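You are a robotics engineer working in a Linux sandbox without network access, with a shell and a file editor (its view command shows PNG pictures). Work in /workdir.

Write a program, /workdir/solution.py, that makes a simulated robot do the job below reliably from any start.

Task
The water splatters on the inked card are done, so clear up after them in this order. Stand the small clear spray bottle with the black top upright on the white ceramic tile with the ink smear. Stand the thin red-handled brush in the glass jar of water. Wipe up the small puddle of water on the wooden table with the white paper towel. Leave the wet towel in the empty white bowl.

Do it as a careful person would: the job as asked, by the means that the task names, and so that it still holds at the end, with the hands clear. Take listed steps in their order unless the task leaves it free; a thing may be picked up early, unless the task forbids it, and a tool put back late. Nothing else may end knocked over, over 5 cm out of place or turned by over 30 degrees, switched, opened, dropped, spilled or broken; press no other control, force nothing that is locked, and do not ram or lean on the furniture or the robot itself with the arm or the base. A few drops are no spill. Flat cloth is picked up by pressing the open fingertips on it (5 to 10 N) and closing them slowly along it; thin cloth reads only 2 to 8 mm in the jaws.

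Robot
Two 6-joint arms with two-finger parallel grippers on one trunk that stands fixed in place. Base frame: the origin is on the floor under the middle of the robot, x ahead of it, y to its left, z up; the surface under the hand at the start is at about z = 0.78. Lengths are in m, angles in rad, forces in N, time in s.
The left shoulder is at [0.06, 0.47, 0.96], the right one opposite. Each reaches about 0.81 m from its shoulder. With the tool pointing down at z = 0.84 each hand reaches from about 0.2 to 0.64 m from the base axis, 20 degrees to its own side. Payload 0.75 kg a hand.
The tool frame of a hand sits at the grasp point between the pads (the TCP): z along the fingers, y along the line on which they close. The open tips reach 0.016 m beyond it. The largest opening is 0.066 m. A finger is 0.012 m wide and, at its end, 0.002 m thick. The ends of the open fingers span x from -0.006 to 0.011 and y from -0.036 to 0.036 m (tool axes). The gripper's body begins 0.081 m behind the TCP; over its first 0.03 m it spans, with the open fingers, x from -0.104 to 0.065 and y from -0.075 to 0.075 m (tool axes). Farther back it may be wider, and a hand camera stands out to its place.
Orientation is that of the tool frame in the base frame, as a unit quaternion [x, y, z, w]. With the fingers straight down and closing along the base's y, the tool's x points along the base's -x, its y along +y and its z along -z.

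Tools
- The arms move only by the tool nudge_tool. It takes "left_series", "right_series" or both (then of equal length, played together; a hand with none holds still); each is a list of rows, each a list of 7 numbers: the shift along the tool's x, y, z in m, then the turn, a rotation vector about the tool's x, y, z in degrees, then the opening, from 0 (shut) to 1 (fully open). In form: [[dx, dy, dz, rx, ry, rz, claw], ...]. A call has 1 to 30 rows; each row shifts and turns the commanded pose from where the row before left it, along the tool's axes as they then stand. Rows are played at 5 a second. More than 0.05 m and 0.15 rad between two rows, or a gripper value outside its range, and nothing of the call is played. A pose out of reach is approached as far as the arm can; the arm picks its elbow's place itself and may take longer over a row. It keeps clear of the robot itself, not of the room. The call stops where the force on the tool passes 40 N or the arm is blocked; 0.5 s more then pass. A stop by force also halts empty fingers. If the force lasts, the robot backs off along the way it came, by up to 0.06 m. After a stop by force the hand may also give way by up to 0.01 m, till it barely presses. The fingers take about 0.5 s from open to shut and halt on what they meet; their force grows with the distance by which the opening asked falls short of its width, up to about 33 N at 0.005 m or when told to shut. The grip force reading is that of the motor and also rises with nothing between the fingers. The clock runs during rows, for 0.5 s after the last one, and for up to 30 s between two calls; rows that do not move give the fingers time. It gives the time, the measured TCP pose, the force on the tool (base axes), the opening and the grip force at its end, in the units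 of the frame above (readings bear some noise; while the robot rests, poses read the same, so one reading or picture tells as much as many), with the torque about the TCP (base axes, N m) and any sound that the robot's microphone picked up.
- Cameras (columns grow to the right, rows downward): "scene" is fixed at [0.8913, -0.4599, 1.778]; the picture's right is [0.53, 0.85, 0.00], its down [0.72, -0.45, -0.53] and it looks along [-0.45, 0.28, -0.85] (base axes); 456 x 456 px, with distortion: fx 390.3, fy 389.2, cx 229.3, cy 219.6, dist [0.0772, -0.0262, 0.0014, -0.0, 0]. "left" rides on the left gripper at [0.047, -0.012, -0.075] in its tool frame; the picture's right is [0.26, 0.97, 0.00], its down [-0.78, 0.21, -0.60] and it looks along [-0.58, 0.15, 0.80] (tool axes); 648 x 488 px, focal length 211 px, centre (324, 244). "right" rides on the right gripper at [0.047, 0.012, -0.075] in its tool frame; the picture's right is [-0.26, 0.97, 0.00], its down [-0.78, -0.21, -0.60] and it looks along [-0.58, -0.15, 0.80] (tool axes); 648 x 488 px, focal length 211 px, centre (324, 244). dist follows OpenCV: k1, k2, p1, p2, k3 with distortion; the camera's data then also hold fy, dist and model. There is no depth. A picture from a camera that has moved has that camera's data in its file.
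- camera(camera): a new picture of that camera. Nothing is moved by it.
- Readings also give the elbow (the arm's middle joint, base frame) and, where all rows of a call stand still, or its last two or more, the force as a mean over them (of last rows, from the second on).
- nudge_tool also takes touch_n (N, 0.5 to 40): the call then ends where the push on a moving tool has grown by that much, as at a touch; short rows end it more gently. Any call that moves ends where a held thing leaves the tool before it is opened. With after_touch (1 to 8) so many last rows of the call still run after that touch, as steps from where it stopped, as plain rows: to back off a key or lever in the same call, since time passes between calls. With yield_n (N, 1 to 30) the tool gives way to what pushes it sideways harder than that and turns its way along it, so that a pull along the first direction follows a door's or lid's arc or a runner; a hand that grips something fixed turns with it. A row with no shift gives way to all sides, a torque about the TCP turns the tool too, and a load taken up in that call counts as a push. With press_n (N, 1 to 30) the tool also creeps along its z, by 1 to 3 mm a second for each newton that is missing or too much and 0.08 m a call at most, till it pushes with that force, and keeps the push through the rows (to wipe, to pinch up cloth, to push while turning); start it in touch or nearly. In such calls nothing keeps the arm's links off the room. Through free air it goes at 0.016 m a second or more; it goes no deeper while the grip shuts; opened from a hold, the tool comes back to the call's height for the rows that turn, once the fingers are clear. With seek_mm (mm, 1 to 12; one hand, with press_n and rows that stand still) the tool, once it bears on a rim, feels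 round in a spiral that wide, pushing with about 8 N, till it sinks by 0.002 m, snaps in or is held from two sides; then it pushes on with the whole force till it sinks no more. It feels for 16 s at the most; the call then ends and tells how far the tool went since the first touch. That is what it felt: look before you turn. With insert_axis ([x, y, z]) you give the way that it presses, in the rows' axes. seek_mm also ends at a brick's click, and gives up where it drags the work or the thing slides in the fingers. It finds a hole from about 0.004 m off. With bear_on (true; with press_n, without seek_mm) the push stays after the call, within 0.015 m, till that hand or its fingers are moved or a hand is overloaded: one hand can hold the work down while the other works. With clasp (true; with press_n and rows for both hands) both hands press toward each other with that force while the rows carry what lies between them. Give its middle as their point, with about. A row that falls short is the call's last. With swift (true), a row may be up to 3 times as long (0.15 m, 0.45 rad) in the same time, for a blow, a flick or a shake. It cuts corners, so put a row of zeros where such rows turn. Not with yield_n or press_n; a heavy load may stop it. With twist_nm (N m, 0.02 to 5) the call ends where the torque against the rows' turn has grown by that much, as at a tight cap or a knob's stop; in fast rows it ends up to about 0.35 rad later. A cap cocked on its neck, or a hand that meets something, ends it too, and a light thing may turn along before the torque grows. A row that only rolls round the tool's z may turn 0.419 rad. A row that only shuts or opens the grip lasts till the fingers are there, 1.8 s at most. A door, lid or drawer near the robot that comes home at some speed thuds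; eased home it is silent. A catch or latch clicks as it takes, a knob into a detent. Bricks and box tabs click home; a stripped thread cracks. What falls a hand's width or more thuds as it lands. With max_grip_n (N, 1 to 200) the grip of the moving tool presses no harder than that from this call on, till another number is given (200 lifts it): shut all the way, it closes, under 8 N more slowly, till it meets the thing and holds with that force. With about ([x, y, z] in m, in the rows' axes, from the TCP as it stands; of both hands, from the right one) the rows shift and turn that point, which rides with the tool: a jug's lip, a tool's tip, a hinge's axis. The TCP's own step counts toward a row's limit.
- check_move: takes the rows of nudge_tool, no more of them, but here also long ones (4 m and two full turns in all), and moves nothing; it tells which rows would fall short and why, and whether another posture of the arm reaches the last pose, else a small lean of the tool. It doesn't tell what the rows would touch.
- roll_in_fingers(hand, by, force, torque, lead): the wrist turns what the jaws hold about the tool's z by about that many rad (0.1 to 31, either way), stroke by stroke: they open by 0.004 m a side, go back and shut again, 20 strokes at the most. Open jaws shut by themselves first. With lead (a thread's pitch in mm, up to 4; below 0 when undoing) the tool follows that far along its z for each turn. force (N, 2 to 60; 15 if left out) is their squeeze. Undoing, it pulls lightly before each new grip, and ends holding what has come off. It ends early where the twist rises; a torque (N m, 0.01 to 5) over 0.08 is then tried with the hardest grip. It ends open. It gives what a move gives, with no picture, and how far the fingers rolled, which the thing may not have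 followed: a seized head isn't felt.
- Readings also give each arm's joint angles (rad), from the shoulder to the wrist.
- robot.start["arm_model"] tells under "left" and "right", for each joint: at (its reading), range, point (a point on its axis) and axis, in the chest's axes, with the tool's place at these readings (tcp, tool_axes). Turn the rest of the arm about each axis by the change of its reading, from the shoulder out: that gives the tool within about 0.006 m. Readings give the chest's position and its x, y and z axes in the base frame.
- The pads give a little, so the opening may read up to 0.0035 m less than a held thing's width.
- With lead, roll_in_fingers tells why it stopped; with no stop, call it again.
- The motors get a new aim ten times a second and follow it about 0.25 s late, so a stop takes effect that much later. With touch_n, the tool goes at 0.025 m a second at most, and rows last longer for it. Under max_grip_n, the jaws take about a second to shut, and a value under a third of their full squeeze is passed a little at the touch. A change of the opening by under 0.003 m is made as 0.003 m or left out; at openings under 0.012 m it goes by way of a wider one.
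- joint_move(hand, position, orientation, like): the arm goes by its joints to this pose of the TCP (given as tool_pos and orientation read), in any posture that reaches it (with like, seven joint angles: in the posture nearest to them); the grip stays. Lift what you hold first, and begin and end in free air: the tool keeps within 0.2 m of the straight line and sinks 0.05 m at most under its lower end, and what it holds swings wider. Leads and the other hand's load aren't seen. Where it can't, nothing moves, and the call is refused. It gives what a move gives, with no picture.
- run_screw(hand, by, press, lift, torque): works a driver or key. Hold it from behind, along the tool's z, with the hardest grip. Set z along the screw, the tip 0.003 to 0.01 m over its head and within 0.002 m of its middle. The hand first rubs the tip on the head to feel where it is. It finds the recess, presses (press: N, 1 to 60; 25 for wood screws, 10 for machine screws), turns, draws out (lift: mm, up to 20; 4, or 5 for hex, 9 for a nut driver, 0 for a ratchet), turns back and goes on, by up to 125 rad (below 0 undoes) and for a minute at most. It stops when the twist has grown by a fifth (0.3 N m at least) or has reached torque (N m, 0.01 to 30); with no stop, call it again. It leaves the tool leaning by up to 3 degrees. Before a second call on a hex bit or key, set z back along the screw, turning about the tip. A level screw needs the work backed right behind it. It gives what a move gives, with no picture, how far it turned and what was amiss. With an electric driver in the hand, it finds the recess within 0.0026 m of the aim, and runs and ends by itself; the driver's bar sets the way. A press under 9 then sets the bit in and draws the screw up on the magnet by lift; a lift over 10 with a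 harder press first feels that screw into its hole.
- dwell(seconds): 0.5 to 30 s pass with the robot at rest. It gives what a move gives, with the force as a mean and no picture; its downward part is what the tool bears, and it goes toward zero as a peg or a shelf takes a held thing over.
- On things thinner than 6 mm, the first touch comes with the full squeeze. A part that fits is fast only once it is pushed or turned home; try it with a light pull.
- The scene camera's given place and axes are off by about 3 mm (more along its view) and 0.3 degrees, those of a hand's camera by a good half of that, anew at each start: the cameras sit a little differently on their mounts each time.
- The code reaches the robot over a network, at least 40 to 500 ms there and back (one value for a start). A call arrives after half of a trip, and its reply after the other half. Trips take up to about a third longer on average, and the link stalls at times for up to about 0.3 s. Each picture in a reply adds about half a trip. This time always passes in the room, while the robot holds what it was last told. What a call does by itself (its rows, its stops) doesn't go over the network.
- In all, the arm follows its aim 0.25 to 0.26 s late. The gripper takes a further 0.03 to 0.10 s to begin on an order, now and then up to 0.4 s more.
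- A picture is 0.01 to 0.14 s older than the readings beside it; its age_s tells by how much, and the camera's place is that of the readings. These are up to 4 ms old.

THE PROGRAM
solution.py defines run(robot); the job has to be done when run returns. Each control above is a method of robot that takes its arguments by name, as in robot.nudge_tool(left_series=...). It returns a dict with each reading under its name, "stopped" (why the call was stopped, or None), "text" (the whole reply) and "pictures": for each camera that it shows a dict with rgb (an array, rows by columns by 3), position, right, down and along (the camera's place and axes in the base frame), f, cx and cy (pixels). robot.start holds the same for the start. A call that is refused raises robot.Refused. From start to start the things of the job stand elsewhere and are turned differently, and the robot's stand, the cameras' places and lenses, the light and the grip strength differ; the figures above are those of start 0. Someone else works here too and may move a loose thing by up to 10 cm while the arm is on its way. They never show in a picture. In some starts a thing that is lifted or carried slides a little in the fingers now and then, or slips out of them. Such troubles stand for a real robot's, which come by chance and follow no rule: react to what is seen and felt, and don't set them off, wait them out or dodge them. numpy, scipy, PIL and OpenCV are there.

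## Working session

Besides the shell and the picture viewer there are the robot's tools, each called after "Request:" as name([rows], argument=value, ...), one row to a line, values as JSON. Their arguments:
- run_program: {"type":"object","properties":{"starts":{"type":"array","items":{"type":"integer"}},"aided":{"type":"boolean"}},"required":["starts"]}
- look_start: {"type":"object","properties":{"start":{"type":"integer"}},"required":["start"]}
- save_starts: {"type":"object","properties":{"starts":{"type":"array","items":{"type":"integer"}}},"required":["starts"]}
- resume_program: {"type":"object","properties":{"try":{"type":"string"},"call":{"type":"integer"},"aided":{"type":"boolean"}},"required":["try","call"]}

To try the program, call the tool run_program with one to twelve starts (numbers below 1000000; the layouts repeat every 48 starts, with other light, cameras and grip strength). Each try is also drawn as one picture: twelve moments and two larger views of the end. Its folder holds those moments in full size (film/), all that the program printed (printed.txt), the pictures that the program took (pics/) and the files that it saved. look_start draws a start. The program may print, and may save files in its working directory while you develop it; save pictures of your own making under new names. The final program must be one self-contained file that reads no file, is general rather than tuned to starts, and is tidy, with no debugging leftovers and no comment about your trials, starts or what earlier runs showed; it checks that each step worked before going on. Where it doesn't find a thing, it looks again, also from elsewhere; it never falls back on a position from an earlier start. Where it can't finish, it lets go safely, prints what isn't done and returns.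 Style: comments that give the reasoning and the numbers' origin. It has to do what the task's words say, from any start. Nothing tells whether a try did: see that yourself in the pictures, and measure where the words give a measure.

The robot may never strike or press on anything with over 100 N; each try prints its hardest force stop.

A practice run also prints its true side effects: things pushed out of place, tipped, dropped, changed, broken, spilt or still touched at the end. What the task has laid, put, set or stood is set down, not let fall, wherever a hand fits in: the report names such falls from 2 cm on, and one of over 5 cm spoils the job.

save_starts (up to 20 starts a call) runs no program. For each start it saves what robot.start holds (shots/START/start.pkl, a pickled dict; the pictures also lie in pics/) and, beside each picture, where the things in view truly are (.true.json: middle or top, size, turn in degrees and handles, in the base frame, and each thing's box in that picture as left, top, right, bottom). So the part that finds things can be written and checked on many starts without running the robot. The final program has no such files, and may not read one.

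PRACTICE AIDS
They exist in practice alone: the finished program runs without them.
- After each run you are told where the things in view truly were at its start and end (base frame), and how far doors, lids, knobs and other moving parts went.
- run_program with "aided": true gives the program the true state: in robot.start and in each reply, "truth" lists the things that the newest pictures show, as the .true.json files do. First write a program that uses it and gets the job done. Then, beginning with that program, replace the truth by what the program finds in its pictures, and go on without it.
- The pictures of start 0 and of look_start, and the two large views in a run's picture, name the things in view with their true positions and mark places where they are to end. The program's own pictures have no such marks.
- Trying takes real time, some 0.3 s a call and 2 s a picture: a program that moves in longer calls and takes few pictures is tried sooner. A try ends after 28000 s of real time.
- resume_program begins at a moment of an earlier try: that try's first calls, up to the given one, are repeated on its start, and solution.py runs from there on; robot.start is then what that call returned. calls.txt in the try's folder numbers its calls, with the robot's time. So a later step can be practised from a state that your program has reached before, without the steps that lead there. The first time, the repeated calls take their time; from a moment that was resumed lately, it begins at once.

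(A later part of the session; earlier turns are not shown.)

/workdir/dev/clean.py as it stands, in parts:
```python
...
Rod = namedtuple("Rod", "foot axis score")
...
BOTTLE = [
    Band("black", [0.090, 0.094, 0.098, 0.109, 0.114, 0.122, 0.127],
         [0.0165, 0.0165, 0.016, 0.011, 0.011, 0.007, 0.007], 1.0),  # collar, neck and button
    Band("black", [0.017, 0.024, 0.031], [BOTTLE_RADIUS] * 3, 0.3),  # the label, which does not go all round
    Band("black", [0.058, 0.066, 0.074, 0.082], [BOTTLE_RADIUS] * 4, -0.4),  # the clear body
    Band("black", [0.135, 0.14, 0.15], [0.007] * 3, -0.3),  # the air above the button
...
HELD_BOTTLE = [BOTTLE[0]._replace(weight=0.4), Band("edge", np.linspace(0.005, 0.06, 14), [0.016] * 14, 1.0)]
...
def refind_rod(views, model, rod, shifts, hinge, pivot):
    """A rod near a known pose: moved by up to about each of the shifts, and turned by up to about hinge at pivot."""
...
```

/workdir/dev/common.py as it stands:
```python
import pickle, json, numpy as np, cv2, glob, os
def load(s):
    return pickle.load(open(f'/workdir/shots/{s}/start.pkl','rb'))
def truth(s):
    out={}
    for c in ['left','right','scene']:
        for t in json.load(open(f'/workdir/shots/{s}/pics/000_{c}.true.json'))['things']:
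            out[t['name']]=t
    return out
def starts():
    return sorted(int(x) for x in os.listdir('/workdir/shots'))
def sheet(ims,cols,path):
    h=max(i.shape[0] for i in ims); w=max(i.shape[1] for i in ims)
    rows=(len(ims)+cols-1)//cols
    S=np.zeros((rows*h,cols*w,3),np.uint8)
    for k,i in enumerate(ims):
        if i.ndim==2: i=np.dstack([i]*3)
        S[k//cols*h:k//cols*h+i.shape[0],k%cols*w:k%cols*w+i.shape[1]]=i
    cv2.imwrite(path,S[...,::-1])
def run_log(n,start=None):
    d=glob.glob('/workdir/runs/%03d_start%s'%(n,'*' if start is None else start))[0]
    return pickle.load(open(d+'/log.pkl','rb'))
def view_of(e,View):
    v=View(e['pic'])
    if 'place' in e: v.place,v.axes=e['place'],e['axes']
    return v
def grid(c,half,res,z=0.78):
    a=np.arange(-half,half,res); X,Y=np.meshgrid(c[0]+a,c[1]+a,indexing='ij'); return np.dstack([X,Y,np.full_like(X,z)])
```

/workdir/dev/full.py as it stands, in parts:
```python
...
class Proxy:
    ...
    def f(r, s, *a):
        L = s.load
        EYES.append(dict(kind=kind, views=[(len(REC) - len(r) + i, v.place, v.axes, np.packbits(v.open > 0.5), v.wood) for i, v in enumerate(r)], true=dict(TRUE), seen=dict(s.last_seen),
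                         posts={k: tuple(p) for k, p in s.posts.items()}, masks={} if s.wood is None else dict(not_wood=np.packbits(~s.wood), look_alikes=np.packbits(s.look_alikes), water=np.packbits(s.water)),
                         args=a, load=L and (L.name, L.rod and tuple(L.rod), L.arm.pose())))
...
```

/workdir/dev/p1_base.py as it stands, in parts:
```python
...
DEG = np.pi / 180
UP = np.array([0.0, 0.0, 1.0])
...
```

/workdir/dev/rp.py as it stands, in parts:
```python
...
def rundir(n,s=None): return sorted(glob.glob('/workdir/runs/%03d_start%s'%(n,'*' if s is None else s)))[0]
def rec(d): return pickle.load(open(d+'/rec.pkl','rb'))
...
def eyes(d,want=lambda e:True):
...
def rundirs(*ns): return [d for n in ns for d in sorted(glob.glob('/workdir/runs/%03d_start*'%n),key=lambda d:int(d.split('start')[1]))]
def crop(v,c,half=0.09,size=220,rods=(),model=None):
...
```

```bash
cd /workdir/dev; for d in ../runs/026_*; do echo "== ${d##*/}"; grep -A12 "jaws (0.0, 1) {'press': 3" $d/printed.txt | grep -E "jaws \(0.0, 1\)|move|jaws \(0\.4" | cut -c1-140 | awk '{$2="";print}' | sed 's/q\[[^]]*\]//' | head -9; done
```

```text
== 026_start213
#75  r jaws (0.0, 1) {'press': 3, 'max_grip_n': 200} [ 0.243 -0.186 0.802]  F[ 1 -2 10] o0.0065
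#76  r move [ 0.243 -0.186 0.81 ] err [-3 -2 -2] 1.0 lean 26  F[ -2 0 -10] o0.0065
#77  r move [ 0.3 -0.208 0.807] err [ 1 -2 -1] 0.6 lean 26  F[-12 -6 3] o0.0065
#80  r jaws (0.42848484848484847, 5) {} [ 0.298 -0.208 0.806]  F[-7 -2 10] o0.0273
#81  r move [ 0.319 -0.24 0.876] err [ 1 -2 -2] 0.9 lean 25  F[ -2 0 -10] o0.0288
#82  r move [ 0.32 -0.242 1.02 ] err [-1 -2 -3] lean 25  F[-1 -2 -9] o0.0288
#83  r move [ 0.26 -0.255 1.02 ] err [0 1 4] 0.6 lean 18  F[10 8 6] o0.0657
#86  r move [ 0.284 -0.242 1.02 ] err [-1 0 -2] 1.0 lean 19  F[-10 -7 -5] o0.0248
#87  r move [ 0.284 -0.242 0.874] err [1 2 1] 0.6 lean 20  F[3 2 6] o0.0248
== 026_start215
#80  r jaws (0.0, 1) {'press': 3, 'max_grip_n': 200} [ 0.323 -0.447 0.794]  F[1 3 9] o0.0067
#81  r move [ 0.323 -0.447 0.802] err [-3 -2 -1] 0.8 lean 24  F[ -2 0 -10] o0.0067
#82  r move [ 0.3 -0.348 0.801] err [3 2 1] 0.5 lean 24  F[ -8 -10 3] o0.0067
#90  r jaws (0.4315151515151515, 5) {} [ 0.311 -0.348 0.796]  F[ 5 -6 12] o0.0261
#91  r move [ 0.296 -0.313 0.867] err [-7 1 -4] 1.1 lean 24  F[ -2 -4 -10] o0.0290
#92  r move [ 0.289 -0.312 1.02 ] err [ 0 -2 -1] lean 24  F[ -1 0 -10] o0.0290
#107  r jaws (0.0, 1) {'press': 3, 'max_grip_n': 200} [ 0.308 -0.345 0.792]  F[3 2 8] o0.0067
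#108  r move [ 0.308 -0.345 0.852] err [ 0 1 -1] 0.4 lean 32  F[-4 -2 -9] o0.0067
#109  r move [ 0.307 -0.344 1.02 ] err [-2 -1 -1] lean 32  F[ -2 -1 -10] o0.0067
== 026_start221
#77  r jaws (0.0, 1) {'press': 3, 'max_grip_n': 200} [ 0.304 -0.213 0.791]  F[-2 2 6] o0.0067
#78  r move [ 0.304 -0.213 0.851] err [ 4 -3 -1] 0.4 lean 18  F[ 0 0 -10] o0.0067
#79  r move [ 0.308 -0.215 1.02 ] err [-2 -1 0] lean 17  F[ 0 1 -8] o0.0067
#80  r move [ 0.486 -0.143 1.013] err [2 1 4] 0.8 lean 57  F[-6 -6 2] o0.0067
#81  l move [0.413 0.11 1.02 ] err [ 0 -4 -1] 0.6 lean 51  F[-10 9 -1] o0.0660
#85  r move [ 0.481 -0.142 0.994] err [-1 1 -3] 0.6 lean 57  F[2 3 6] o0.0067
#89  r move [ 0.467 -0.14 0.94 ] err [ 0 -1 0] 0.4 lean 57  F[2 2 6] o0.0067
#93  r move [ 0.457 -0.139 0.902] err [1 0 0] 0.2 lean 57  F[2 3 6] o0.0067
#94  r jaws (0.4315151515151515, 5) {} [ 0.457 -0.139 0.901]  F[-1 0 1] o0.0288
== 026_start223
#67  r jaws (0.0, 1) {'press': 3, 'max_grip_n': 200} [ 0.256 -0.469 0.796]  F[-1 1 10] o0.0069
#68  r move [ 0.256 -0.469 0.804] err [-2 0 -1] 0.7 lean 32  F[ 3 -2 -12] o0.0069
#69  r move [ 0.314 -0.47 0.802] err [ 1 -1 1] 0.6 lean 32  F[-10 2 3] o0.0069
#72  r jaws (0.43454545454545457, 5) {} [ 0.316 -0.469 0.802]  F[-5 2 5] o0.0289
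#73  r move [ 0.33 -0.51 0.87] err [-2 -2 -3] 0.3 lean 32  F[ 2 2 -10] o0.0289
#74  r move [ 0.328 -0.513 1.02 ] err [-1 1 0] lean 32  F[ 2 -1 -7] o0.0289
#75  r move [ 0.296 -0.47 1.02 ] err [0 0 1] 0.3 lean 7  F[11 -2 5] o0.0659
#78  r move [ 0.324 -0.503 1.02 ] err [1 1 1] 0.6 lean 25  F[-10 5 -4] o0.0252
#79  r move [ 0.324 -0.503 0.87 ] err [-1 1 -1] 0.3 lean 25  F[ 0 -2 6] o0.0252
== 026_start224
#64  r jaws (0.0, 1) {'press': 3, 'max_grip_n': 200} [ 0.352 -0.467 0.798]  F[-1 -2 15] o0.0067
#65  r move [ 0.352 -0.467 0.858] err [ 0 2 -1] 0.7 lean 12  F[ -1 -1 -12] o0.0064
#66  r move [ 0.351 -0.465 1.02 ] err [-1 -1 -4] lean 12  F[ 1 -2 -10] o0.0064
#67  r move [ 0.33 -0.378 1.019] err [2 1 2] 0.4 lean 65  F[ 8 13 -1] o0.0064
#68  l move [ 0.356 -0.006 1.02 ] err [-1 -1 -3] 0.8 lean 59  F[-12 14 0] o0.0661
#72  r move [ 0.329 -0.376 1.013] err [-1 -1 0] 0.1 lean 58  F[ 0 4 -8] o0.0064
#76  r move [ 0.312 -0.367 0.962] err [0 0 0] 0.2 lean 58  F[1 1 7] o0.0064
#80  r move [ 0.305 -0.359 0.924] err [1 0 0] 0.6 lean 58  F[0 2 8] o0.0064
#81  r jaws (0.426969696969697, 5) {} [ 0.306 -0.359 0.921]  F[1 1 5] o0.0284
== 026_start225
#66  r jaws (0.0, 1) {'press': 3, 'max_grip_n': 200} [ 0.381 -0.398 0.796]  F[ 2 -2 13] o0.0070
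#67  r move [ 0.381 -0.398 0.856] err [-1 -1 -2] 0.4 lean 25  F[ -2 0 -11] o0.0070
#68  r move [ 0.38 -0.399 1.02 ] err [-1 0 0] lean 25  F[ 0 0 -8] o0.0070
#69  r move [ 0.498 -0.325 1.015] err [0 1 1] 0.2 lean 50  F[13 10 0] o0.0070
#70  l move [ 0.451 -0.015 1.02 ] err [-3 -1 -3] 0.5 lean 56  F[-13 13 -1] o0.0661
#74  r move [ 0.491 -0.323 0.996] err [ 1 -1 -2] 0.5 lean 50  F[2 0 6] o0.0070
#78  r move [ 0.477 -0.32 0.943] err [1 0 1] 0.3 lean 50  F[2 1 6] o0.0070
#82  r move [ 0.468 -0.317 0.907] err [ 0 -1 -1] 0.3 lean 50  F[2 2 6] o0.0070
== 026_start232
#68  r jaws (0.0, 1) {'press': 3, 'max_grip_n': 200} [ 0.233 -0.106 0.798]  F[2 2 9] o0.0067
#69  r move [ 0.233 -0.106 0.806] err [-2 -5 -5] 1.5 lean 20  F[-1 -1 -9] o0.0067
#70  r move [ 0.291 -0.111 0.801] err [4 3 5] 1.3 lean 19  F[-11 -17 2] o0.0067
#77  r jaws (0.4315151515151515, 5) {} [ 0.291 -0.107 0.8 ]  F[-11 -10 15] o0.0263
#78  r move [ 0.312 -0.087 0.874] err [ 2 -3 -8] 0.4 lean 18  F[-2 -2 -8] o0.0288
#79  r move [ 0.303 -0.107 1.02 ] err [ 0 -1 1] lean 18  F[ 0 0 -9] o0.0288
#80  r move [ 0.263 -0.158 1.02 ] err [-3 1 3] 1.0 lean 18  F[ 9 13 5] o0.0658
#94  r jaws (0.0, 1) {'press': 3, 'max_grip_n': 200} [ 0.289 -0.11 0.796]  F[ -7 -12 10] o0.0067
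#95  r move [ 0.289 -0.11 0.856] err [-1 -1 -4] 0.7 lean 25  F[-1 -2 -9] o0.0067
== 026_start233
#67  r jaws (0.0, 1) {'press': 3, 'max_grip_n': 200} [ 0.239 -0.352 0.798]  F[ 1 1 10] o0.0066
#68  r move [ 0.239 -0.352 0.806] err [-2 -1 -1] 0.7 lean 24  F[ 0 0 -9] o0.0066
#69  r move [ 0.297 -0.353 0.805] err [2 2 2] 1.0 lean 23  F[-10 -6 3] o0.0066
#74  r jaws (0.43, 5) {} [ 0.301 -0.351 0.801]  F[-3 -4 3] o0.0286
#75  r move [ 0.312 -0.32 0.876] err [-2 1 0] 0.3 lean 23  F[ 0 -2 -9] o0.0286
#76  r move [ 0.31 -0.319 1.02 ] err [-1 1 -1] lean 23  F[ 0 0 -8] o0.0286
#77  r move [ 0.283 -0.359 1.02 ] err [ 0 -2 1] 0.5 lean 8  F[9 7 5] o0.0657
#91  r jaws (0.0, 1) {'press': 3, 'max_grip_n': 200} [ 0.296 -0.355 0.796]  F[-1 0 9] o0.0066
#92  r move [ 0.296 -0.355 0.856] err [1 1 0] 0.1 lean 25  F[-2 -1 -9] o0.0066
== 026_start236
#67  r jaws (0.0, 1) {'press': 3, 'max_grip_n': 200} [ 0.339 -0.399 0.798]  F[4 1 9] o0.0067
#68  r move [ 0.339 -0.399 0.806] err [-3 -1 -1] 0.8 lean 19  F[ 0 0 -8] o0.0067
#69  r move [ 0.356 -0.461 0.804] err [0 0 0] 0.4 lean 19  F[-12 1 1] o0.0067
#72  r jaws (0.4315151515151515, 5) {} [ 0.356 -0.462 0.802]  F[-7 1 3] o0.0286
#73  r move [ 0.369 -0.484 0.879] err [-1 0 -1] 0.6 lean 18  F[ -3 1 -10] o0.0286
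#74  r move [ 0.368 -0.484 1.02 ] err [-2 -3 -2] lean 19  F[-2 -1 -9] o0.0286
#75  r move [ 0.301 -0.438 1.02 ] err [1 4 3] 0.5 lean 18  F[10 4 6] o0.0655
#78  r move [ 0.387 -0.459 1.02 ] err [ 1 0 -2] 0.7 lean 26  F[-16 0 -6] o0.0255
#91  r jaws (0.0, 1) {'press': 3, 'max_grip_n': 200} [ 0.357 -0.455 0.796]  F[ 9 1 10] o0.0067
== 026_start244
#72  r jaws (0.0, 1) {'press': 3, 'max_grip_n': 200} [ 0.229 -0.284 0.798]  F[-2 -3 11] o0.0066
#73  r move [ 0.229 -0.284 0.806] err [ 0 0 -2] 0.0 lean 30  F[ 4 4 -10] o0.0066
#74  r move [ 0.309 -0.284 0.804] err [-1 1 1] 0.5 lean 30  F[-9 -7 3] o0.0066
#82  r jaws (0.43, 5) {} [ 0.304 -0.281 0.8 ]  F[-9 -1 18] o0.0254
#83  r move [ 0.331 -0.249 0.867] err [ 0 -1 -5] 1.1 lean 28  F[-2 -2 -9] o0.0281
#84  r move [ 0.331 -0.251 1.02 ] err [ 1 1 -1] lean 29  F[-1 1 -7] o0.0281
#98  r jaws (0.0, 1) {'press': 3, 'max_grip_n': 200} [ 0.302 -0.284 0.797]  F[1 2 9] o0.0066
#99  r move [ 0.302 -0.284 0.857] err [0 1 0] 0.5 lean 25  F[-1 0 -9] o0.0066
#100  r move [ 0.301 -0.283 1.02 ] err [-1 0 -1] lean 25  F[-1 0 -8] o0.0066
== 026_start246
#67  r jaws (0.0, 1) {'press': 3, 'max_grip_n': 200} [ 0.358 -0.136 0.793]  F[-2 -3 11] o0.0066
#68  r move [ 0.358 -0.136 0.801] err [-1 -3 -6] 1.2 lean 29  F[ 4 3 -10] o0.0066
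#69  r move [ 0.357 -0.159 0.795] err [-1 2 0] 0.8 lean 29  F[15 11 -8] o0.0066
#72  r jaws (0.43, 5) {} [ 0.357 -0.156 0.796]  F[-4 -1 1] o0.0283
#73  r move [ 0.385 -0.184 0.865] err [-1 -1 -4] 1.1 lean 29  F[ -1 0 -10] o0.0283
#74  r move [ 0.384 -0.186 1.02 ] err [ 1 -2 1] lean 29  F[ 0 0 -10] o0.0283
#75  r move [ 0.316 -0.201 1.02 ] err [-1 2 1] 0.3 lean 17  F[12 11 4] o0.0655
#78  r move [ 0.382 -0.159 1.02 ] err [ 0 -1 -1] 0.3 lean 25  F[-18 -13 -8] o0.0255
#91  r jaws (0.0, 1) {'press': 3, 'max_grip_n': 200} [ 0.354 -0.152 0.792]  F[-4 -4 8] o0.0066
== 026_start250
#85  r jaws (0.0, 1) {'press': 3, 'max_grip_n': 200} [ 0.232 -0.135 0.797]  F[1 2 9] o0.0068
#86  r move [ 0.232 -0.135 0.805] err [ 0 -1 0] 0.1 lean 23  F[ 5 12 -7] o0.0068
#87  r move [ 0.272 -0.236 0.805] err [-2 -4 -3] 0.6 lean 24  F[ 8 11 -7] o0.0068
#90  r jaws (0.43303030303030304, 5) {} [ 0.271 -0.239 0.801]  F[ 2 3 -4] o0.0282
#91  r move [ 0.292 -0.215 0.875] err [ 0 0 -2] 0.7 lean 24  F[ 0 -1 -8] o0.0282
#92  r move [ 0.293 -0.216 1.02 ] err [ 0 -1 1] lean 24  F[ 0 0 -8] o0.0282
#93  r move [ 0.231 -0.284 1.02 ] err [-3 2 1] 1.1 lean 18  F[7 6 6] o0.0660
#96  r move [ 0.264 -0.221 1.02 ] err [ 1 0 -2] 0.8 lean 19  F[ -7 -12 -5] o0.0252
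#107  r jaws (0.0, 1) {'press': 3, 'max_grip_n': 200} [ 0.263 -0.246 0.795]  F[-1 0 8] o0.0068
```

```bash
cd /workdir/dev; cat > s7.py <<'EOF'
from rp import *
for s in (244,250):
    d=rundir(26,s); R=rec(d)
    j=[i for i,r in enumerate(R) if r[1].get('max_grip_n')==25][0]
    for r in R[j:j+3]:
        print(s,r[0],len(r[1].get('right_series',[])),{k:v for k,v in r[2].items() if k in('clock','right_opening','right_gripper_force','right_tool_pos','stopped')}, [l for l in r[2].get('text','').split('\n') if not l.startswith(('left','right','chest','clock'))])
EOF
python s7.py; for d in ../runs/02[456]_* ../runs/01[5-6]_*; do echo -n "${d##*start}:"; sed -n "/max_grip_n': 25/,/note tile/p" $d/printed.txt | awk '/ r move/{gsub(/[\[\]]/," "); printf " (%s %s %s)",$5,$6,$7} /note tile/{exit}'; echo; done | awk -F'(' 'NF>3'; cat dbg.py
```

```text
244 nudge_tool 5 {'stopped': None, 'clock': 85.6, 'right_tool_pos': [0.4398, -0.0168, 0.851], 'right_opening': 0.0287, 'right_gripper_force': 22.8} []
244 nudge_tool 5 {'stopped': None, 'clock': 88.0, 'right_tool_pos': [0.4393, -0.0198, 0.8893], 'right_opening': 0.0244, 'right_gripper_force': 21.6} []
244 nudge_tool 15 {'stopped': None, 'clock': 91.7, 'right_tool_pos': [0.6689, -0.1112, 0.8844], 'right_opening': 0.0244, 'right_gripper_force': 21.1} []
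250 nudge_tool 5 {'stopped': None, 'clock': 88.6, 'right_tool_pos': [0.4227, -0.0079, 0.8581], 'right_opening': 0.0289, 'right_gripper_force': 23.1} []
250 nudge_tool 5 {'stopped': None, 'clock': 90.8, 'right_tool_pos': [0.4183, -0.0171, 0.898], 'right_opening': 0.0167, 'right_gripper_force': 22.9} []
250 nudge_tool 0 {'stopped': None, 'clock': 92.1, 'right_tool_pos': [0.4181, -0.0173, 0.898], 'right_opening': 0.0167, 'right_gripper_force': 23.3} []
154: (0.421 -0.014 0.899) (0.652 -0.088 0.892) (0.652 -0.088 0.889) (0.652 -0.088 0.887) (0.589 -0.11 0.931) (0.586 -0.109 1.02) (0.561 -0.145 1.02) (0.188 -0.228 1.02) (0.244 -0.118 1.02) (0.244 -0.118 0.874) (0.224 -0.139 0.831) (0.224 -0.139 0.831) (0.224 -0.142 0.807) (0.226 -0.143 0.856) (0.227 -0.143 1.02) (0.24 -0.129 1.022) (0.199 -0.198 1.02) (0.28 -0.225 1.02) (0.291 -0.053 1.02) (0.302 -0.368 1.02) (0.498 -0.211 1.02) (0.17 -0.27 1.04) (0.471 -0.076 1.02) (0.491 -0.373 1.02) (0.17 -0.27 1.04) (0.199 -0.198 1.02) (0.28 -0.225 1.02) (0.291 -0.053 1.02) (0.302 -0.368 1.02) (0.498 -0.211 1.02) (0.17 -0.27 1.04) (0.471 -0.076 1.02) (0.491 -0.373 1.02) (0.17 -0.27 1.04) (0.199 -0.198 1.02) (0.28 -0.225 1.02) (0.291 -0.053 1.02) (0.302 -0.368 1.02) (0.498 -0.211 1.02) (0.17 -0.27 1.04) (0.471 -0.076 1.02) (0.491 -0.373 1.02) (0.17 -0.27 1.04) (0.199 -0.198 1.02) (0.28 -0.225 1.02) (0.291 -0.053 1.02) (0.302 -0.368 1.02) (0.498 -0.211 1.02) (0.17 -0.27 1.04) (0.471 -0.076 1.02) (0.491 -0.373 1.02) (0.17 -0.27 1.04) (0.199 -0.198 1.02) (0.28 -0.225 1.02) (0.291 -0.053 1.02) (0.302 -0.368 1.02) (0.498 -0.211 1.02) (0.17 -0.27 1.04) (0.471 -0.076 1.02) (0.491 -0.373 1.02) (0.17 -0.27 1.04) (0.199 -0.198 1.02) (0.28 -0.225 1.02) (0.291 -0.053 1.02) (0.302 -0.368 1.02) (0.498 -0.211 1.02) (0.17 -0.27 1.04) (0.471 -0.076 1.02) (0.491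 -0.373 1.02) (0.17 -0.27 1.04) (0.199 -0.198 1.02) (0.28 -0.225 1.02) (0.291 -0.053 1.02) (0.302 -0.368 1.02) (0.498 -0.211 1.02) (0.17 -0.27 1.04) (0.471 -0.076 1.02) (0.491 -0.373 1.02) (0.17 -0.27 1.04) (0.199 -0.198 1.02) (0.28 -0.225 1.02) (0.291 -0.053 1.02) (0.302 -0.368 1.02) (0.498 -0.211 1.02) (0.17 -0.27 1.04) (0.471 -0.076 1.02) (0.491 -0.373 1.02) (0.17 -0.27 1.04)
162: (0.433 -0.009 0.893) (0.433 -0.012 0.989) (0.608 -0.123 0.992) (0.608 -0.123 0.892)
163: (0.43 0.007 0.893) (0.45 0.047 0.891) (0.68 -0.123 0.892)
169: (0.426 -0.199 0.895) (0.443 -0.154 0.894) (0.653 -0.295 0.892)
233: (0.426 -0.198 0.9) (0.439 -0.151 0.898) (0.73 -0.285 0.892)
236: (0.423 -0.208 0.893) (0.693 -0.303 0.892) (0.693 -0.303 0.88) (0.693 -0.303 0.866) (0.637 -0.306 0.916) (0.636 -0.304 1.02) (0.587 -0.331 1.02) (0.286 -0.397 1.02) (0.348 -0.421 1.02) (0.348 -0.421 0.876) (0.335 -0.4 0.831) (0.339 -0.4 0.807) (0.339 -0.399 0.806) (0.356 -0.461 0.804) (0.369 -0.484 0.879) (0.368 -0.484 1.02) (0.301 -0.438 1.02) (0.387 -0.459 1.02) (0.387 -0.459 0.87) (0.356 -0.457 0.827) (0.356 -0.457 0.827) (0.356 -0.457 0.827) (0.356 -0.457 0.803) (0.357 -0.455 0.856) (0.357 -0.455 1.02) (0.432 -0.29 1.019) (0.432 -0.289 0.999) (0.425 -0.299 0.946) (0.42 -0.307 0.909) (0.387 -0.36 0.963) (0.386 -0.357 1.02) (0.363 -0.333 1.02) (0.361 -0.07 1.02) (0.524 -0.168 1.02) (0.571 -0.137 1.02) (0.606 -0.117 0.871) (0.606 -0.117 0.813) (0.591 -0.123 0.98) (0.568 -0.137 1.02) (0.4 -0.02 1.02) (0.4 -0.02 0.811) (0.381 -0.047 0.877) (0.384 -0.047 1.02) (0.364 -0.069 1.02) (0.17 -0.27 1.04) (0.361 -0.07 1.02) (0.17 -0.27 1.04) (0.266 0.086 1.02) (0.17 -0.27 1.04) (0.591 -0.329 1.02) (0.369 -0.33 1.02) (0.17 -0.27 1.04)
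250: (0.428 -0.013 0.9) (0.39 0.001 0.931) (0.381 -0.027 1.02) (0.39 -0.06 1.02)
18: (0.414 0.004 0.896) (0.44 0.045 0.893) (0.593 -0.108 0.892) (0.593 -0.108 0.88) (0.593 -0.108 0.866) (0.563 -0.155 0.92) (0.561 -0.156 1.02) (0.503 -0.169 1.02) (0.28 -0.215 1.02) (0.296 -0.105 1.02) (0.296 -0.105 0.87) (0.307 -0.136 0.827) (0.307 -0.137 0.803) (0.307 -0.139 0.854) (0.306 -0.137 1.02) (0.465 -0.059 1.015) (0.463 -0.063 0.996) (0.459 -0.073 0.959) (0.455 -0.082 0.92) (0.439 -0.131 0.982) (0.438 -0.13 1.02) (0.415 -0.126 1.02) (0.17 -0.27 1.04) (0.314 0.038 1.02) (0.17 -0.27 1.04) (0.248 0.208 1.02) (0.17 -0.27 1.04)
19: (0.423 -0.005 0.893) (0.446 0.039 0.892) (0.68 -0.138 0.892)
41: (0.423 -0.208 0.891) (0.438 -0.161 0.89) (0.728 -0.298 0.892)
44: (0.42 -0.193 0.895) (0.69 -0.298 0.892) (0.69 -0.298 0.88) (0.69 -0.298 0.866) (0.634 -0.302 0.918) (0.633 -0.303 1.02) (0.585 -0.328 1.02) (0.283 -0.387 1.02) (0.345 -0.41 1.02) (0.345 -0.41 0.876) (0.335 -0.388 0.831) (0.337 -0.388 0.807) (0.336 -0.389 0.858) (0.336 -0.391 1.02) (0.426 -0.281 1.017) (0.422 -0.286 0.997) (0.418 -0.298 0.951) (0.415 -0.305 0.912) (0.393 -0.374 0.946) (0.392 -0.372 1.02) (0.361 -0.33 1.02) (0.362 -0.061 1.02) (0.525 -0.157 1.02) (0.564 -0.13 1.02) (0.603 -0.107 0.871) (0.603 -0.107 0.813) (0.583 -0.115 0.981) (0.568 -0.13 1.02) (0.4 -0.01 1.02) (0.4 -0.01 0.811) (0.382 -0.035 0.885) (0.384 -0.035 1.02) (0.366 -0.056 1.02) (0.17 -0.27 1.04) (0.362 -0.061 1.02) (0.17 -0.27 1.04) (0.263 0.095 1.02) (0.17 -0.27 1.04)


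# ---------------- debugging hooks (not part of the final file)
import pickle, time, traceback
np.set_printoptions(precision=3, suppress=True, linewidth=250)
REC = []; TRUE = {}; HOOK = []
class Proxy:
    def __init__(s, robot): s.r = robot; s.start = robot.start; s.Refused = robot.Refused; s.keep('start', {}, robot.start)
    def keep(s, name, kw, rep):
        for t in rep.get('truth') or []: TRUE[t['name']] = t
        rep = dict(rep); rep['pictures'] = {c: {k: v for k, v in p.items() if k != 'rgb'} for c, p in (rep.get('pictures') or {}).items()}
        REC.append((name, kw, rep))
    def __getattr__(s, name):
        def call(**kw):
            rep = getattr(s.r, name)(**kw); s.keep(name, kw, rep); return rep
        return call
def wrap(owner, name, after):
    f = getattr(owner, name) if owner else globals()[name]
    def g(*a, **k):
        try: r = f(*a, **k)
        except Trouble as e:
            if name in ('move', 'jaws'): after(None, *a, **k)
            raise
        after(r, *a, **k)
        for h in HOOK: h(name, r, a, k)
        return r
    setattr(owner, name, g) if owner else globals().__setitem__(name, g)
def state(s):
    r = [x[2] for x in REC if 'clock' in x[2] and s.side + '_force' in x[2]][-1]
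    return '#%d %.0fs %s' % (len(REC) - 1, r['clock'], s.side[0]), 'q%s F%s o%.4f' % (s.joints.round(1), np.round(r[s.side + '_force']).astype(int), s.opening)
def _move(r, s, tcp, axes=None, *a, **k):
    p, A = s.pose(); h, t = state(s)
    print(h, 'move', tcp, 'err', np.round((p - tcp) * 1e3).astype(int), '' if axes is None else '%.1f' % (np.linalg.norm(turn_of(axes.T @ A)) / DEG), 'lean %.0f' % (np.arccos(-A[2, 2]) / DEG), t)
wrap(Arm, 'move', _move)
wrap(Arm, 'jaws', lambda r, s, *a, **k: print(state(s)[0], 'jaws', a, k, s.pose()[0], state(s)[1]))
if 0: wrap(None, 'align', lambda r, *a: print('   align %.2f' % r[2], (r[0][:3] * 1e3).round(0), (r[0][3:] / DEG).round(1)))
wrap(Arm, 'calibrate', lambda r, s, *a: print('   faults', s.side[0], (s.faults[:9] / DEG).round(1), (s.faults[9:] * 1e3).round(0)))
NAMES = dict(bottle='mister bottle', brush='round brush', jar='water jar', bowl='water dish', tile='palette tile', towel='paper towel')
def tr(name):
    t = TRUE.get(NAMES.get(name)); return '' if not t else 'TRUE %s yaw %s tilt %s z %s' % (t['centre'], t.get('yaw'), t.get('tilt'), t.get('foot_top_z', t.get('top_z')))
wrap(Job, 'note', lambda r, s, name, f: print('   #%d note' % (len(REC) - 1), name, r, '%.3f' % f.score, s.last_seen.get(name), getattr(f, 'axis', ''), tr(name)))
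def _refind(r, views, model, rod, *a):
    n = 'brush' if model is BRUSH else 'bottle'; c = 0.0515 if n == 'bottle' else 0.086
    print('   #%d refind' % (len(REC) - 1), n, '%.2f' % r.score, 'c', r.foot + c * r.axis, 'foot', r.foot, 'd', ((r.foot - rod.foot) * 1e3).round(0), 'ang %.1f' % (np.arccos(min(1, r.axis @ rod.axis)) / DEG), 'tilt %.0f' % (np.arccos(min(1, r.axis[2])) / DEG), tr(n))
wrap(None, 'refind_rod', _refind)
def _feel(r, s, *a):
    name = s.load.name; r = s.load.rod; t = TRUE.get(NAMES[name]); arm = s.load[0]; p, A = arm.pose()
    if t: print('   INHAND', name, ((A.T @ (t['centre'] - p + arm.faults[9:12])) * 1e3).round(0), 'belief', ((r.foot + r.axis * (0.0515 if name == 'bottle' else 0.086)) * 1e3).round(0), 'tilt %.0f' % (np.arccos((A @ r.axis)[2]) / DEG))
wrap(Job, 'check_seat', _feel)
wrap(Job, 'look_for_water', lambda r, s: print('   water', s.water.sum() * CELL ** 2 * 1e4))
EYES = []
def _eyes(kind):
    def f(r, s, *a):
        L = s.load
        EYES.append(dict(kind=kind, views=[(len(REC) - len(r) + i, v.place, v.axes, np.packbits(v.open > 0.5), v.wood) for i, v in enumerate(r)], true=dict(TRUE), seen=dict(s.last_seen),
                         posts={k: tuple(p) for k, p in s.posts.items()}, masks={} if s.wood is None else dict(not_wood=np.packbits(~s.wood), look_alikes=np.packbits(s.look_alikes), water=np.packbits(s.water)),
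                         args=a, load=L and (L.name, L.rod and tuple(L.rod), L.arm.pose())))
    return f
wrap(Job, 'all_eyes', _eyes('eyes')); wrap(Job, 'overlook', _eyes('over'))
_run = run
def run(robot):
    t0 = time.process_time()
    try: _run(Proxy(robot))
    except EOFError: raise
    except Exception: print(traceback.format_exc())
    finally:
        print('cpu %.0f calls %d' % (time.process_time() - t0, len(REC)))
        if type(robot).__name__ != 'Replay': pickle.dump(REC, open('rec.pkl', 'wb')); pickle.dump(EYES, open('eyes.pkl', 'wb')); print(' ' * 3000)
```

```bash
cd /workdir/dev; cat > s8.py <<'EOF'
from rp import *
def meas(view,held,tcp,axes,mid,half,model=HELD_BOTTLE):
    shifts = np.array([held.axis * half, [0, 0.004, 0], np.cross(held.axis, [0, 0.005, 0])])
    rod=Rod(tcp+axes@(held.foot-mid*held.axis),axes@held.axis,1)
    with contextlib.redirect_stdout(io.StringIO()): f=refind_rod([view],model,rod,shifts@axes.T,axes[:,1]*24*DEG,tcp)
    return f,np.arcsin(np.cross(held.axis, f.axis @ axes)[1])/DEG,((f.foot - tcp) @ f.axis - held.foot @ held.axis)*1e3
ims=[]
for d in rundirs(26,25,24):
    for k,e in enumerate(eyes(d,lambda e:e['kind']=='eyes' and e['load'][0]=='bottle')):
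        if k and '244' not in d: break
        held=Rod(*e['load'][1]); tcp,axes=e['load'][2]; v=e['views'][0]
        if k==0: held0=held
        held=held0
        a=meas(v,held,tcp,axes,0,0.022); b=meas(v,held,tcp,axes,0.018,0.026)
        print(d[-3:],k,'old %.2f ang %5.1f slide %5.1f | new %.2f ang %5.1f slide %5.1f'%(a[0].score,a[1],a[2],b[0].score,b[1],b[2]))
        if '244' in d or len(ims)<1: ims.append(crop(v,tcp-0.01*UP,0.06,400,[a[0],b[0]],HELD_BOTTLE))
cv2.imwrite('a.png',np.hstack(ims)[...,::-1])
EOF
python s8.py
```

```text
213 0 old 0.88 ang  -2.8 slide   1.0 | new 0.88 ang  -2.8 slide   1.0
215 0 old 0.92 ang   2.8 slide   1.5 | new 0.92 ang   2.9 slide   1.5
221 0 old 0.97 ang  -3.7 slide  -1.3 | new 0.97 ang  -3.7 slide  -1.3
223 0 old 0.97 ang  -3.6 slide   4.4 | new 0.97 ang  -2.6 slide   1.5
224 0 old 0.89 ang  -2.5 slide   4.9 | new 0.81 ang  -3.8 slide   5.9
225 0 old 1.05 ang   3.8 slide   3.7 | new 1.05 ang   3.8 slide   3.6
232 0 old 0.94 ang   7.2 slide   3.6 | new 0.95 ang  -3.4 slide  -0.6
233 0 old 1.02 ang  -0.2 slide  -2.9 | new 1.02 ang  -0.2 slide  -2.9
236 0 old 0.94 ang   1.1 slide   5.2 | new 0.94 ang   1.0 slide   5.2
244 0 old 0.70 ang  28.0 slide -15.8 | new 0.77 ang  24.9 slide -28.4
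244 1 old 0.72 ang  26.4 slide -15.5 | new 0.77 ang  13.2 slide -52.4
244 2 old 0.77 ang  28.9 slide -16.6 | new 0.77 ang   2.4 slide -39.4
246 0 old 0.87 ang  -1.8 slide   4.2 | new 0.86 ang  -1.0 slide   3.5
250 0 old 0.96 ang  -0.6 slide -17.0 | new 0.96 ang  -0.6 slide -17.0
163 0 old 0.99 ang   2.1 slide   2.2 | new 0.99 ang   0.1 slide   2.5
165 0 old 0.99 ang  -0.5 slide  -4.4 | new 0.99 ang   0.7 slide  -0.7
166 0 old 1.06 ang   1.8 slide   1.6 | new 1.06 ang   1.8 slide   1.6
168 0 old 0.92 ang  -1.7 slide   0.4 | new 0.92 ang  -1.6 slide   0.4
169 0 old 0.95 ang   5.7 slide   5.6 | new 0.95 ang   7.0 slide   5.2
170 0 old 0.99 ang   2.4 slide  -0.2 | new 0.99 ang   2.4 slide  -0.1
172 0 old 0.92 ang   4.8 slide  -0.1 | new 0.91 ang   3.8 slide   4.1
173 0 old 0.97 ang   0.6 slide  -0.4 | new 0.97 ang  -2.9 slide   0.9
174 0 old 0.99 ang   0.8 slide   2.3 | new 1.00 ang   0.5 slide   1.8
175 0 old 0.98 ang   2.5 slide   5.1 | new 0.98 ang   2.5 slide   5.2
196 0 old 1.00 ang  -2.5 slide  -6.2 | new 1.00 ang  -2.5 slide  -6.2
202 0 old 0.98 ang   3.5 slide   1.0 | new 0.98 ang   3.5 slide   1.0
147 0 old 0.95 ang   4.1 slide   3.1 | new 0.95 ang   4.3 slide   3.0
148 0 old 1.01 ang   3.7 slide   3.8 | new 1.01 ang   3.7 slide   3.8
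150 0 old 0.81 ang  -6.0 slide  -1.3 | new 0.81 ang  -6.1 slide  -1.4
151 0 old 0.96 ang   3.1 slide   2.3 | new 0.96 ang   3.1 slide   2.3
153 0 old 0.88 ang   7.2 slide   8.7 | new 0.87 ang   5.9 slide   6.6
154 0 old 0.90 ang  10.7 slide -15.6 | new 0.86 ang   9.9 slide -19.6
156 0 old 0.88 ang  10.5 slide   6.4 | new 0.84 ang   9.6 slide   3.0
157 0 old 0.83 ang -10.7 slide   0.3 | new 0.81 ang  -9.2 slide   1.2
159 0 old 0.95 ang   1.3 slide   4.6 | new 0.96 ang   1.8 slide   0.3
160 0 old 0.99 ang  -3.0 slide   1.3 | new 0.96 ang   2.7 slide   1.1
162 0 old 0.95 ang   0.5 slide  -3.6 | new 0.95 ang   0.5 slide  -3.6
178 0 old 1.10 ang   0.0 slide  -0.0 | new 1.10 ang   0.0 slide  -0.0
```

View /workdir/dev/a.png

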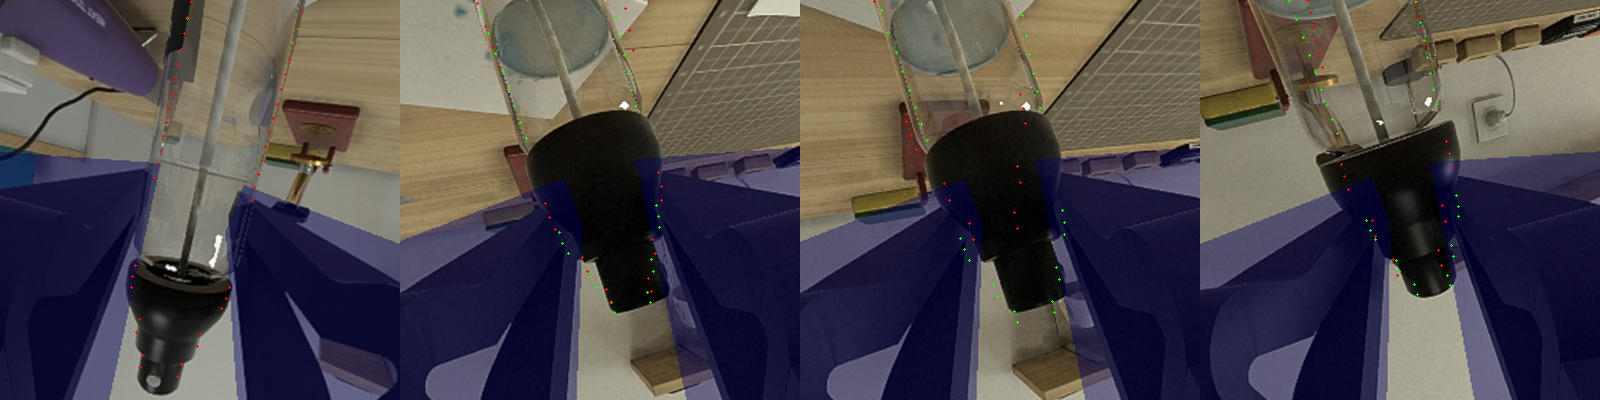

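```bash
cd /workdir/dev; cat > s8.py <<'EOF'
from rp import *
def meas(view,held,tcp,axes,mid,half,model=HELD_BOTTLE):
    shifts = np.array([held.axis * half, [0, 0.004, 0], np.cross(held.axis, [0, 0.005, 0])])
    rod=Rod(tcp+axes@(held.foot-mid*held.axis),axes@held.axis,1)
    with contextlib.redirect_stdout(io.StringIO()): f=refind_rod([view],model,rod,shifts@axes.T,axes[:,1]*24*DEG,tcp)
    return f,np.arcsin(np.cross(held.axis, f.axis @ axes)[1])/DEG,((f.foot - tcp) @ f.axis - held.foot @ held.axis)*1e3
ims=[]
B=BOTTLE
V=[(0,0.022,HELD_BOTTLE),(0.012,0.026,HELD_BOTTLE+[B[2]._replace(weight=-0.3)]),(0.012,0.026,HELD_BOTTLE+B[2:]),(0.012,0.026,[B[0]._replace(weight=0.6),HELD_BOTTLE[1]]+B[2:])]
for d in rundirs(26,25,24):
    for k,e in enumerate(eyes(d,lambda e:e['kind']=='eyes' and e['load'][0]=='bottle')):
        if k and d[-3:] not in ('244','250','154'): break
        held=Rod(*e['load'][1]); tcp,axes=e['load'][2]; v=e['views'][0]
        if k==0: held0=held
        held=held0
        r=[meas(v,held,tcp,axes,*x) for x in V]
        print(d[-3:],k,' | '.join('%.2f a%5.1f s%5.1f'%(a[0].score,a[1],a[2]) for a in r))
        if d[-3:] in ('244',) or (k==0 and d[-3:] in ('250','154','157')): ims.append(crop(v,tcp-0.01*UP,0.06,400,[r[2][0],r[3][0]],HELD_BOTTLE))
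cv2.imwrite('a.png',np.vstack([np.hstack(ims[:3]),np.hstack(ims[3:6])])[...,::-1])
EOF
python s8.py
```

```text
213 0 0.88 a -2.8 s  1.0 | 0.88 a -2.8 s  1.0 | 0.88 a -2.8 s  1.0 | 1.04 a -2.8 s  1.0
215 0 0.92 a  2.8 s  1.5 | 0.92 a  0.5 s  6.0 | 0.92 a  0.5 s  6.0 | 1.07 a  0.7 s  5.9
221 0 0.97 a -3.7 s -1.3 | 0.97 a -3.7 s -1.3 | 0.97 a -3.7 s -1.3 | 1.13 a -3.7 s -1.3
223 0 0.97 a -3.6 s  4.4 | 0.97 a -5.3 s  3.2 | 0.97 a -3.8 s  1.8 | 1.13 a -2.0 s  1.4
224 0 0.89 a -2.5 s  4.9 | 0.87 a -2.9 s  1.3 | 0.87 a -2.9 s  1.3 | 0.88 a-25.4 s  2.9
225 0 1.05 a  3.8 s  3.7 | 1.05 a  3.8 s  3.7 | 1.05 a  3.8 s  3.7 | 1.23 a  3.8 s  3.7
232 0 0.94 a  7.2 s  3.6 | 0.95 a -7.0 s -0.9 | 0.95 a -7.6 s -0.8 | 1.10 a -5.7 s -0.9
233 0 1.02 a -0.2 s -2.9 | 1.02 a -0.1 s -2.9 | 1.02 a -0.1 s -2.9 | 1.18 a -0.1 s -2.7
236 0 0.94 a  1.1 s  5.2 | 0.94 a  1.0 s  5.2 | 0.94 a  0.9 s  5.1 | 1.10 a  1.0 s  5.2
244 0 0.70 a 28.0 s-15.8 | 0.67 a-10.5 s-32.7 | 0.67 a -9.7 s-33.3 | 0.83 a -4.8 s-33.9
244 1 0.72 a 26.4 s-15.5 | 0.62 a-10.5 s-37.0 | 0.60 a-13.4 s-34.9 | 0.78 a-12.5 s-30.9
244 2 0.77 a 28.9 s-16.6 | 0.78 a  5.3 s-33.7 | 0.78 a  5.2 s-33.6 | 0.94 a  5.0 s-33.6
246 0 0.87 a -1.8 s  4.2 | 0.87 a -1.8 s  4.3 | 0.87 a -1.8 s  4.3 | 1.02 a -1.8 s  4.2
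250 0 0.96 a -0.6 s-17.0 | 0.96 a -0.7 s-17.1 | 0.93 a  0.5 s-13.6 | 1.09 a  0.2 s-13.8
250 1 0.95 a -0.2 s-16.2 | 0.95 a -0.1 s-16.2 | 0.93 a  0.7 s-13.3 | 1.09 a -0.9 s-14.6
163 0 0.99 a  2.1 s  2.2 | 0.99 a  2.1 s  2.2 | 0.99 a  2.1 s  2.1 | 1.15 a  2.2 s  2.2
165 0 0.99 a -0.5 s -4.4 | 0.98 a  0.5 s -0.8 | 0.98 a  0.4 s -0.9 | 1.14 a  0.4 s -0.9
166 0 1.06 a  1.8 s  1.6 | 1.06 a  1.8 s  1.6 | 1.06 a  1.8 s  1.6 | 1.22 a  1.9 s  1.6
168 0 0.92 a -1.7 s  0.4 | 0.88 a  1.4 s  0.5 | 0.92 a -1.6 s  0.4 | 1.03 a  3.5 s  3.3
169 0 0.95 a  5.7 s  5.6 | 0.94 a  5.6 s  3.0 | 0.94 a  6.0 s  1.3 | 1.10 a  7.0 s  2.9
170 0 0.99 a  2.4 s -0.2 | 0.99 a  1.8 s -0.2 | 0.99 a  1.8 s -0.2 | 1.16 a  2.1 s -0.2
172 0 0.92 a  4.8 s -0.1 | 0.92 a  4.8 s -0.1 | 0.91 a  3.8 s  4.1 | 1.04 a  4.0 s  4.2
173 0 0.97 a  0.6 s -0.4 | 0.96 a  8.5 s  4.8 | 0.97 a  0.6 s -0.4 | 1.14 a  1.3 s  3.6
174 0 0.99 a  0.8 s  2.3 | 0.99 a  0.5 s  1.8 | 0.99 a  0.8 s  2.3 | 1.16 a  0.9 s  2.1
175 0 0.98 a  2.5 s  5.1 | 0.98 a  2.6 s  5.0 | 0.98 a  2.5 s  5.0 | 1.13 a  2.5 s  5.2
196 0 1.00 a -2.5 s -6.2 | 0.99 a -3.3 s -8.8 | 0.94 a -1.5 s -2.9 | 1.08 a -1.5 s -2.9
202 0 0.98 a  3.5 s  1.0 | 0.98 a  3.4 s  0.9 | 0.98 a  3.4 s  0.9 | 1.14 a  3.6 s  1.0
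147 0 0.95 a  4.1 s  3.1 | 0.94 a  4.0 s  3.0 | 0.93 a  4.2 s  2.9 | 1.10 a  4.3 s  2.8
148 0 1.01 a  3.7 s  3.8 | 1.00 a  4.8 s  4.6 | 1.00 a  4.4 s  4.9 | 1.16 a  4.6 s  4.9
150 0 0.81 a -6.0 s -1.3 | 0.81 a -6.1 s -1.4 | 0.81 a -6.1 s -1.3 | 0.98 a -6.0 s -1.4
151 0 0.96 a  3.1 s  2.3 | 0.95 a  3.9 s  1.1 | 0.96 a  4.5 s  3.7 | 1.07 a  7.3 s  6.2
153 0 0.88 a  7.2 s  8.7 | 0.84 a  1.8 s  4.0 | 0.84 a  6.0 s  4.2 | 0.99 a  1.8 s  4.0
154 0 0.90 a 10.7 s-15.6 | 0.83 a  9.6 s-26.7 | 0.81 a  3.6 s-29.0 | 0.92 a  9.4 s-25.1
154 1 0.84 a 10.7 s-15.6 | 0.81 a 10.3 s-28.1 | 0.75 a  9.8 s-26.3 | 0.96 a  8.2 s-22.8
156 0 0.88 a 10.5 s  6.4 | 0.86 a  8.0 s  0.8 | 0.82 a  9.8 s -2.1 | 0.99 a  8.6 s -1.9
157 0 0.83 a-10.7 s  0.3 | 0.82 a -4.0 s -1.5 | 0.81 a -4.8 s  4.5 | 0.98 a -9.1 s  1.0
159 0 0.95 a  1.3 s  4.6 | 0.95 a  1.4 s  4.6 | 0.95 a  1.4 s  4.6 | 1.10 a  3.1 s  1.2
160 0 0.99 a -3.0 s  1.3 | 0.99 a -3.0 s  1.3 | 0.99 a -2.9 s  1.3 | 1.16 a -2.9 s  1.3
162 0 0.95 a  0.5 s -3.6 | 0.95 a  0.5 s -3.6 | 0.94 a  0.6 s -3.6 | 1.11 a  0.6 s -3.6
178 0 1.10 a  0.0 s -0.0 | 1.10 a  0.0 s -0.0 | 1.10 a  0.0 s -0.0 | 1.28 a  0.0 s  0.0
```

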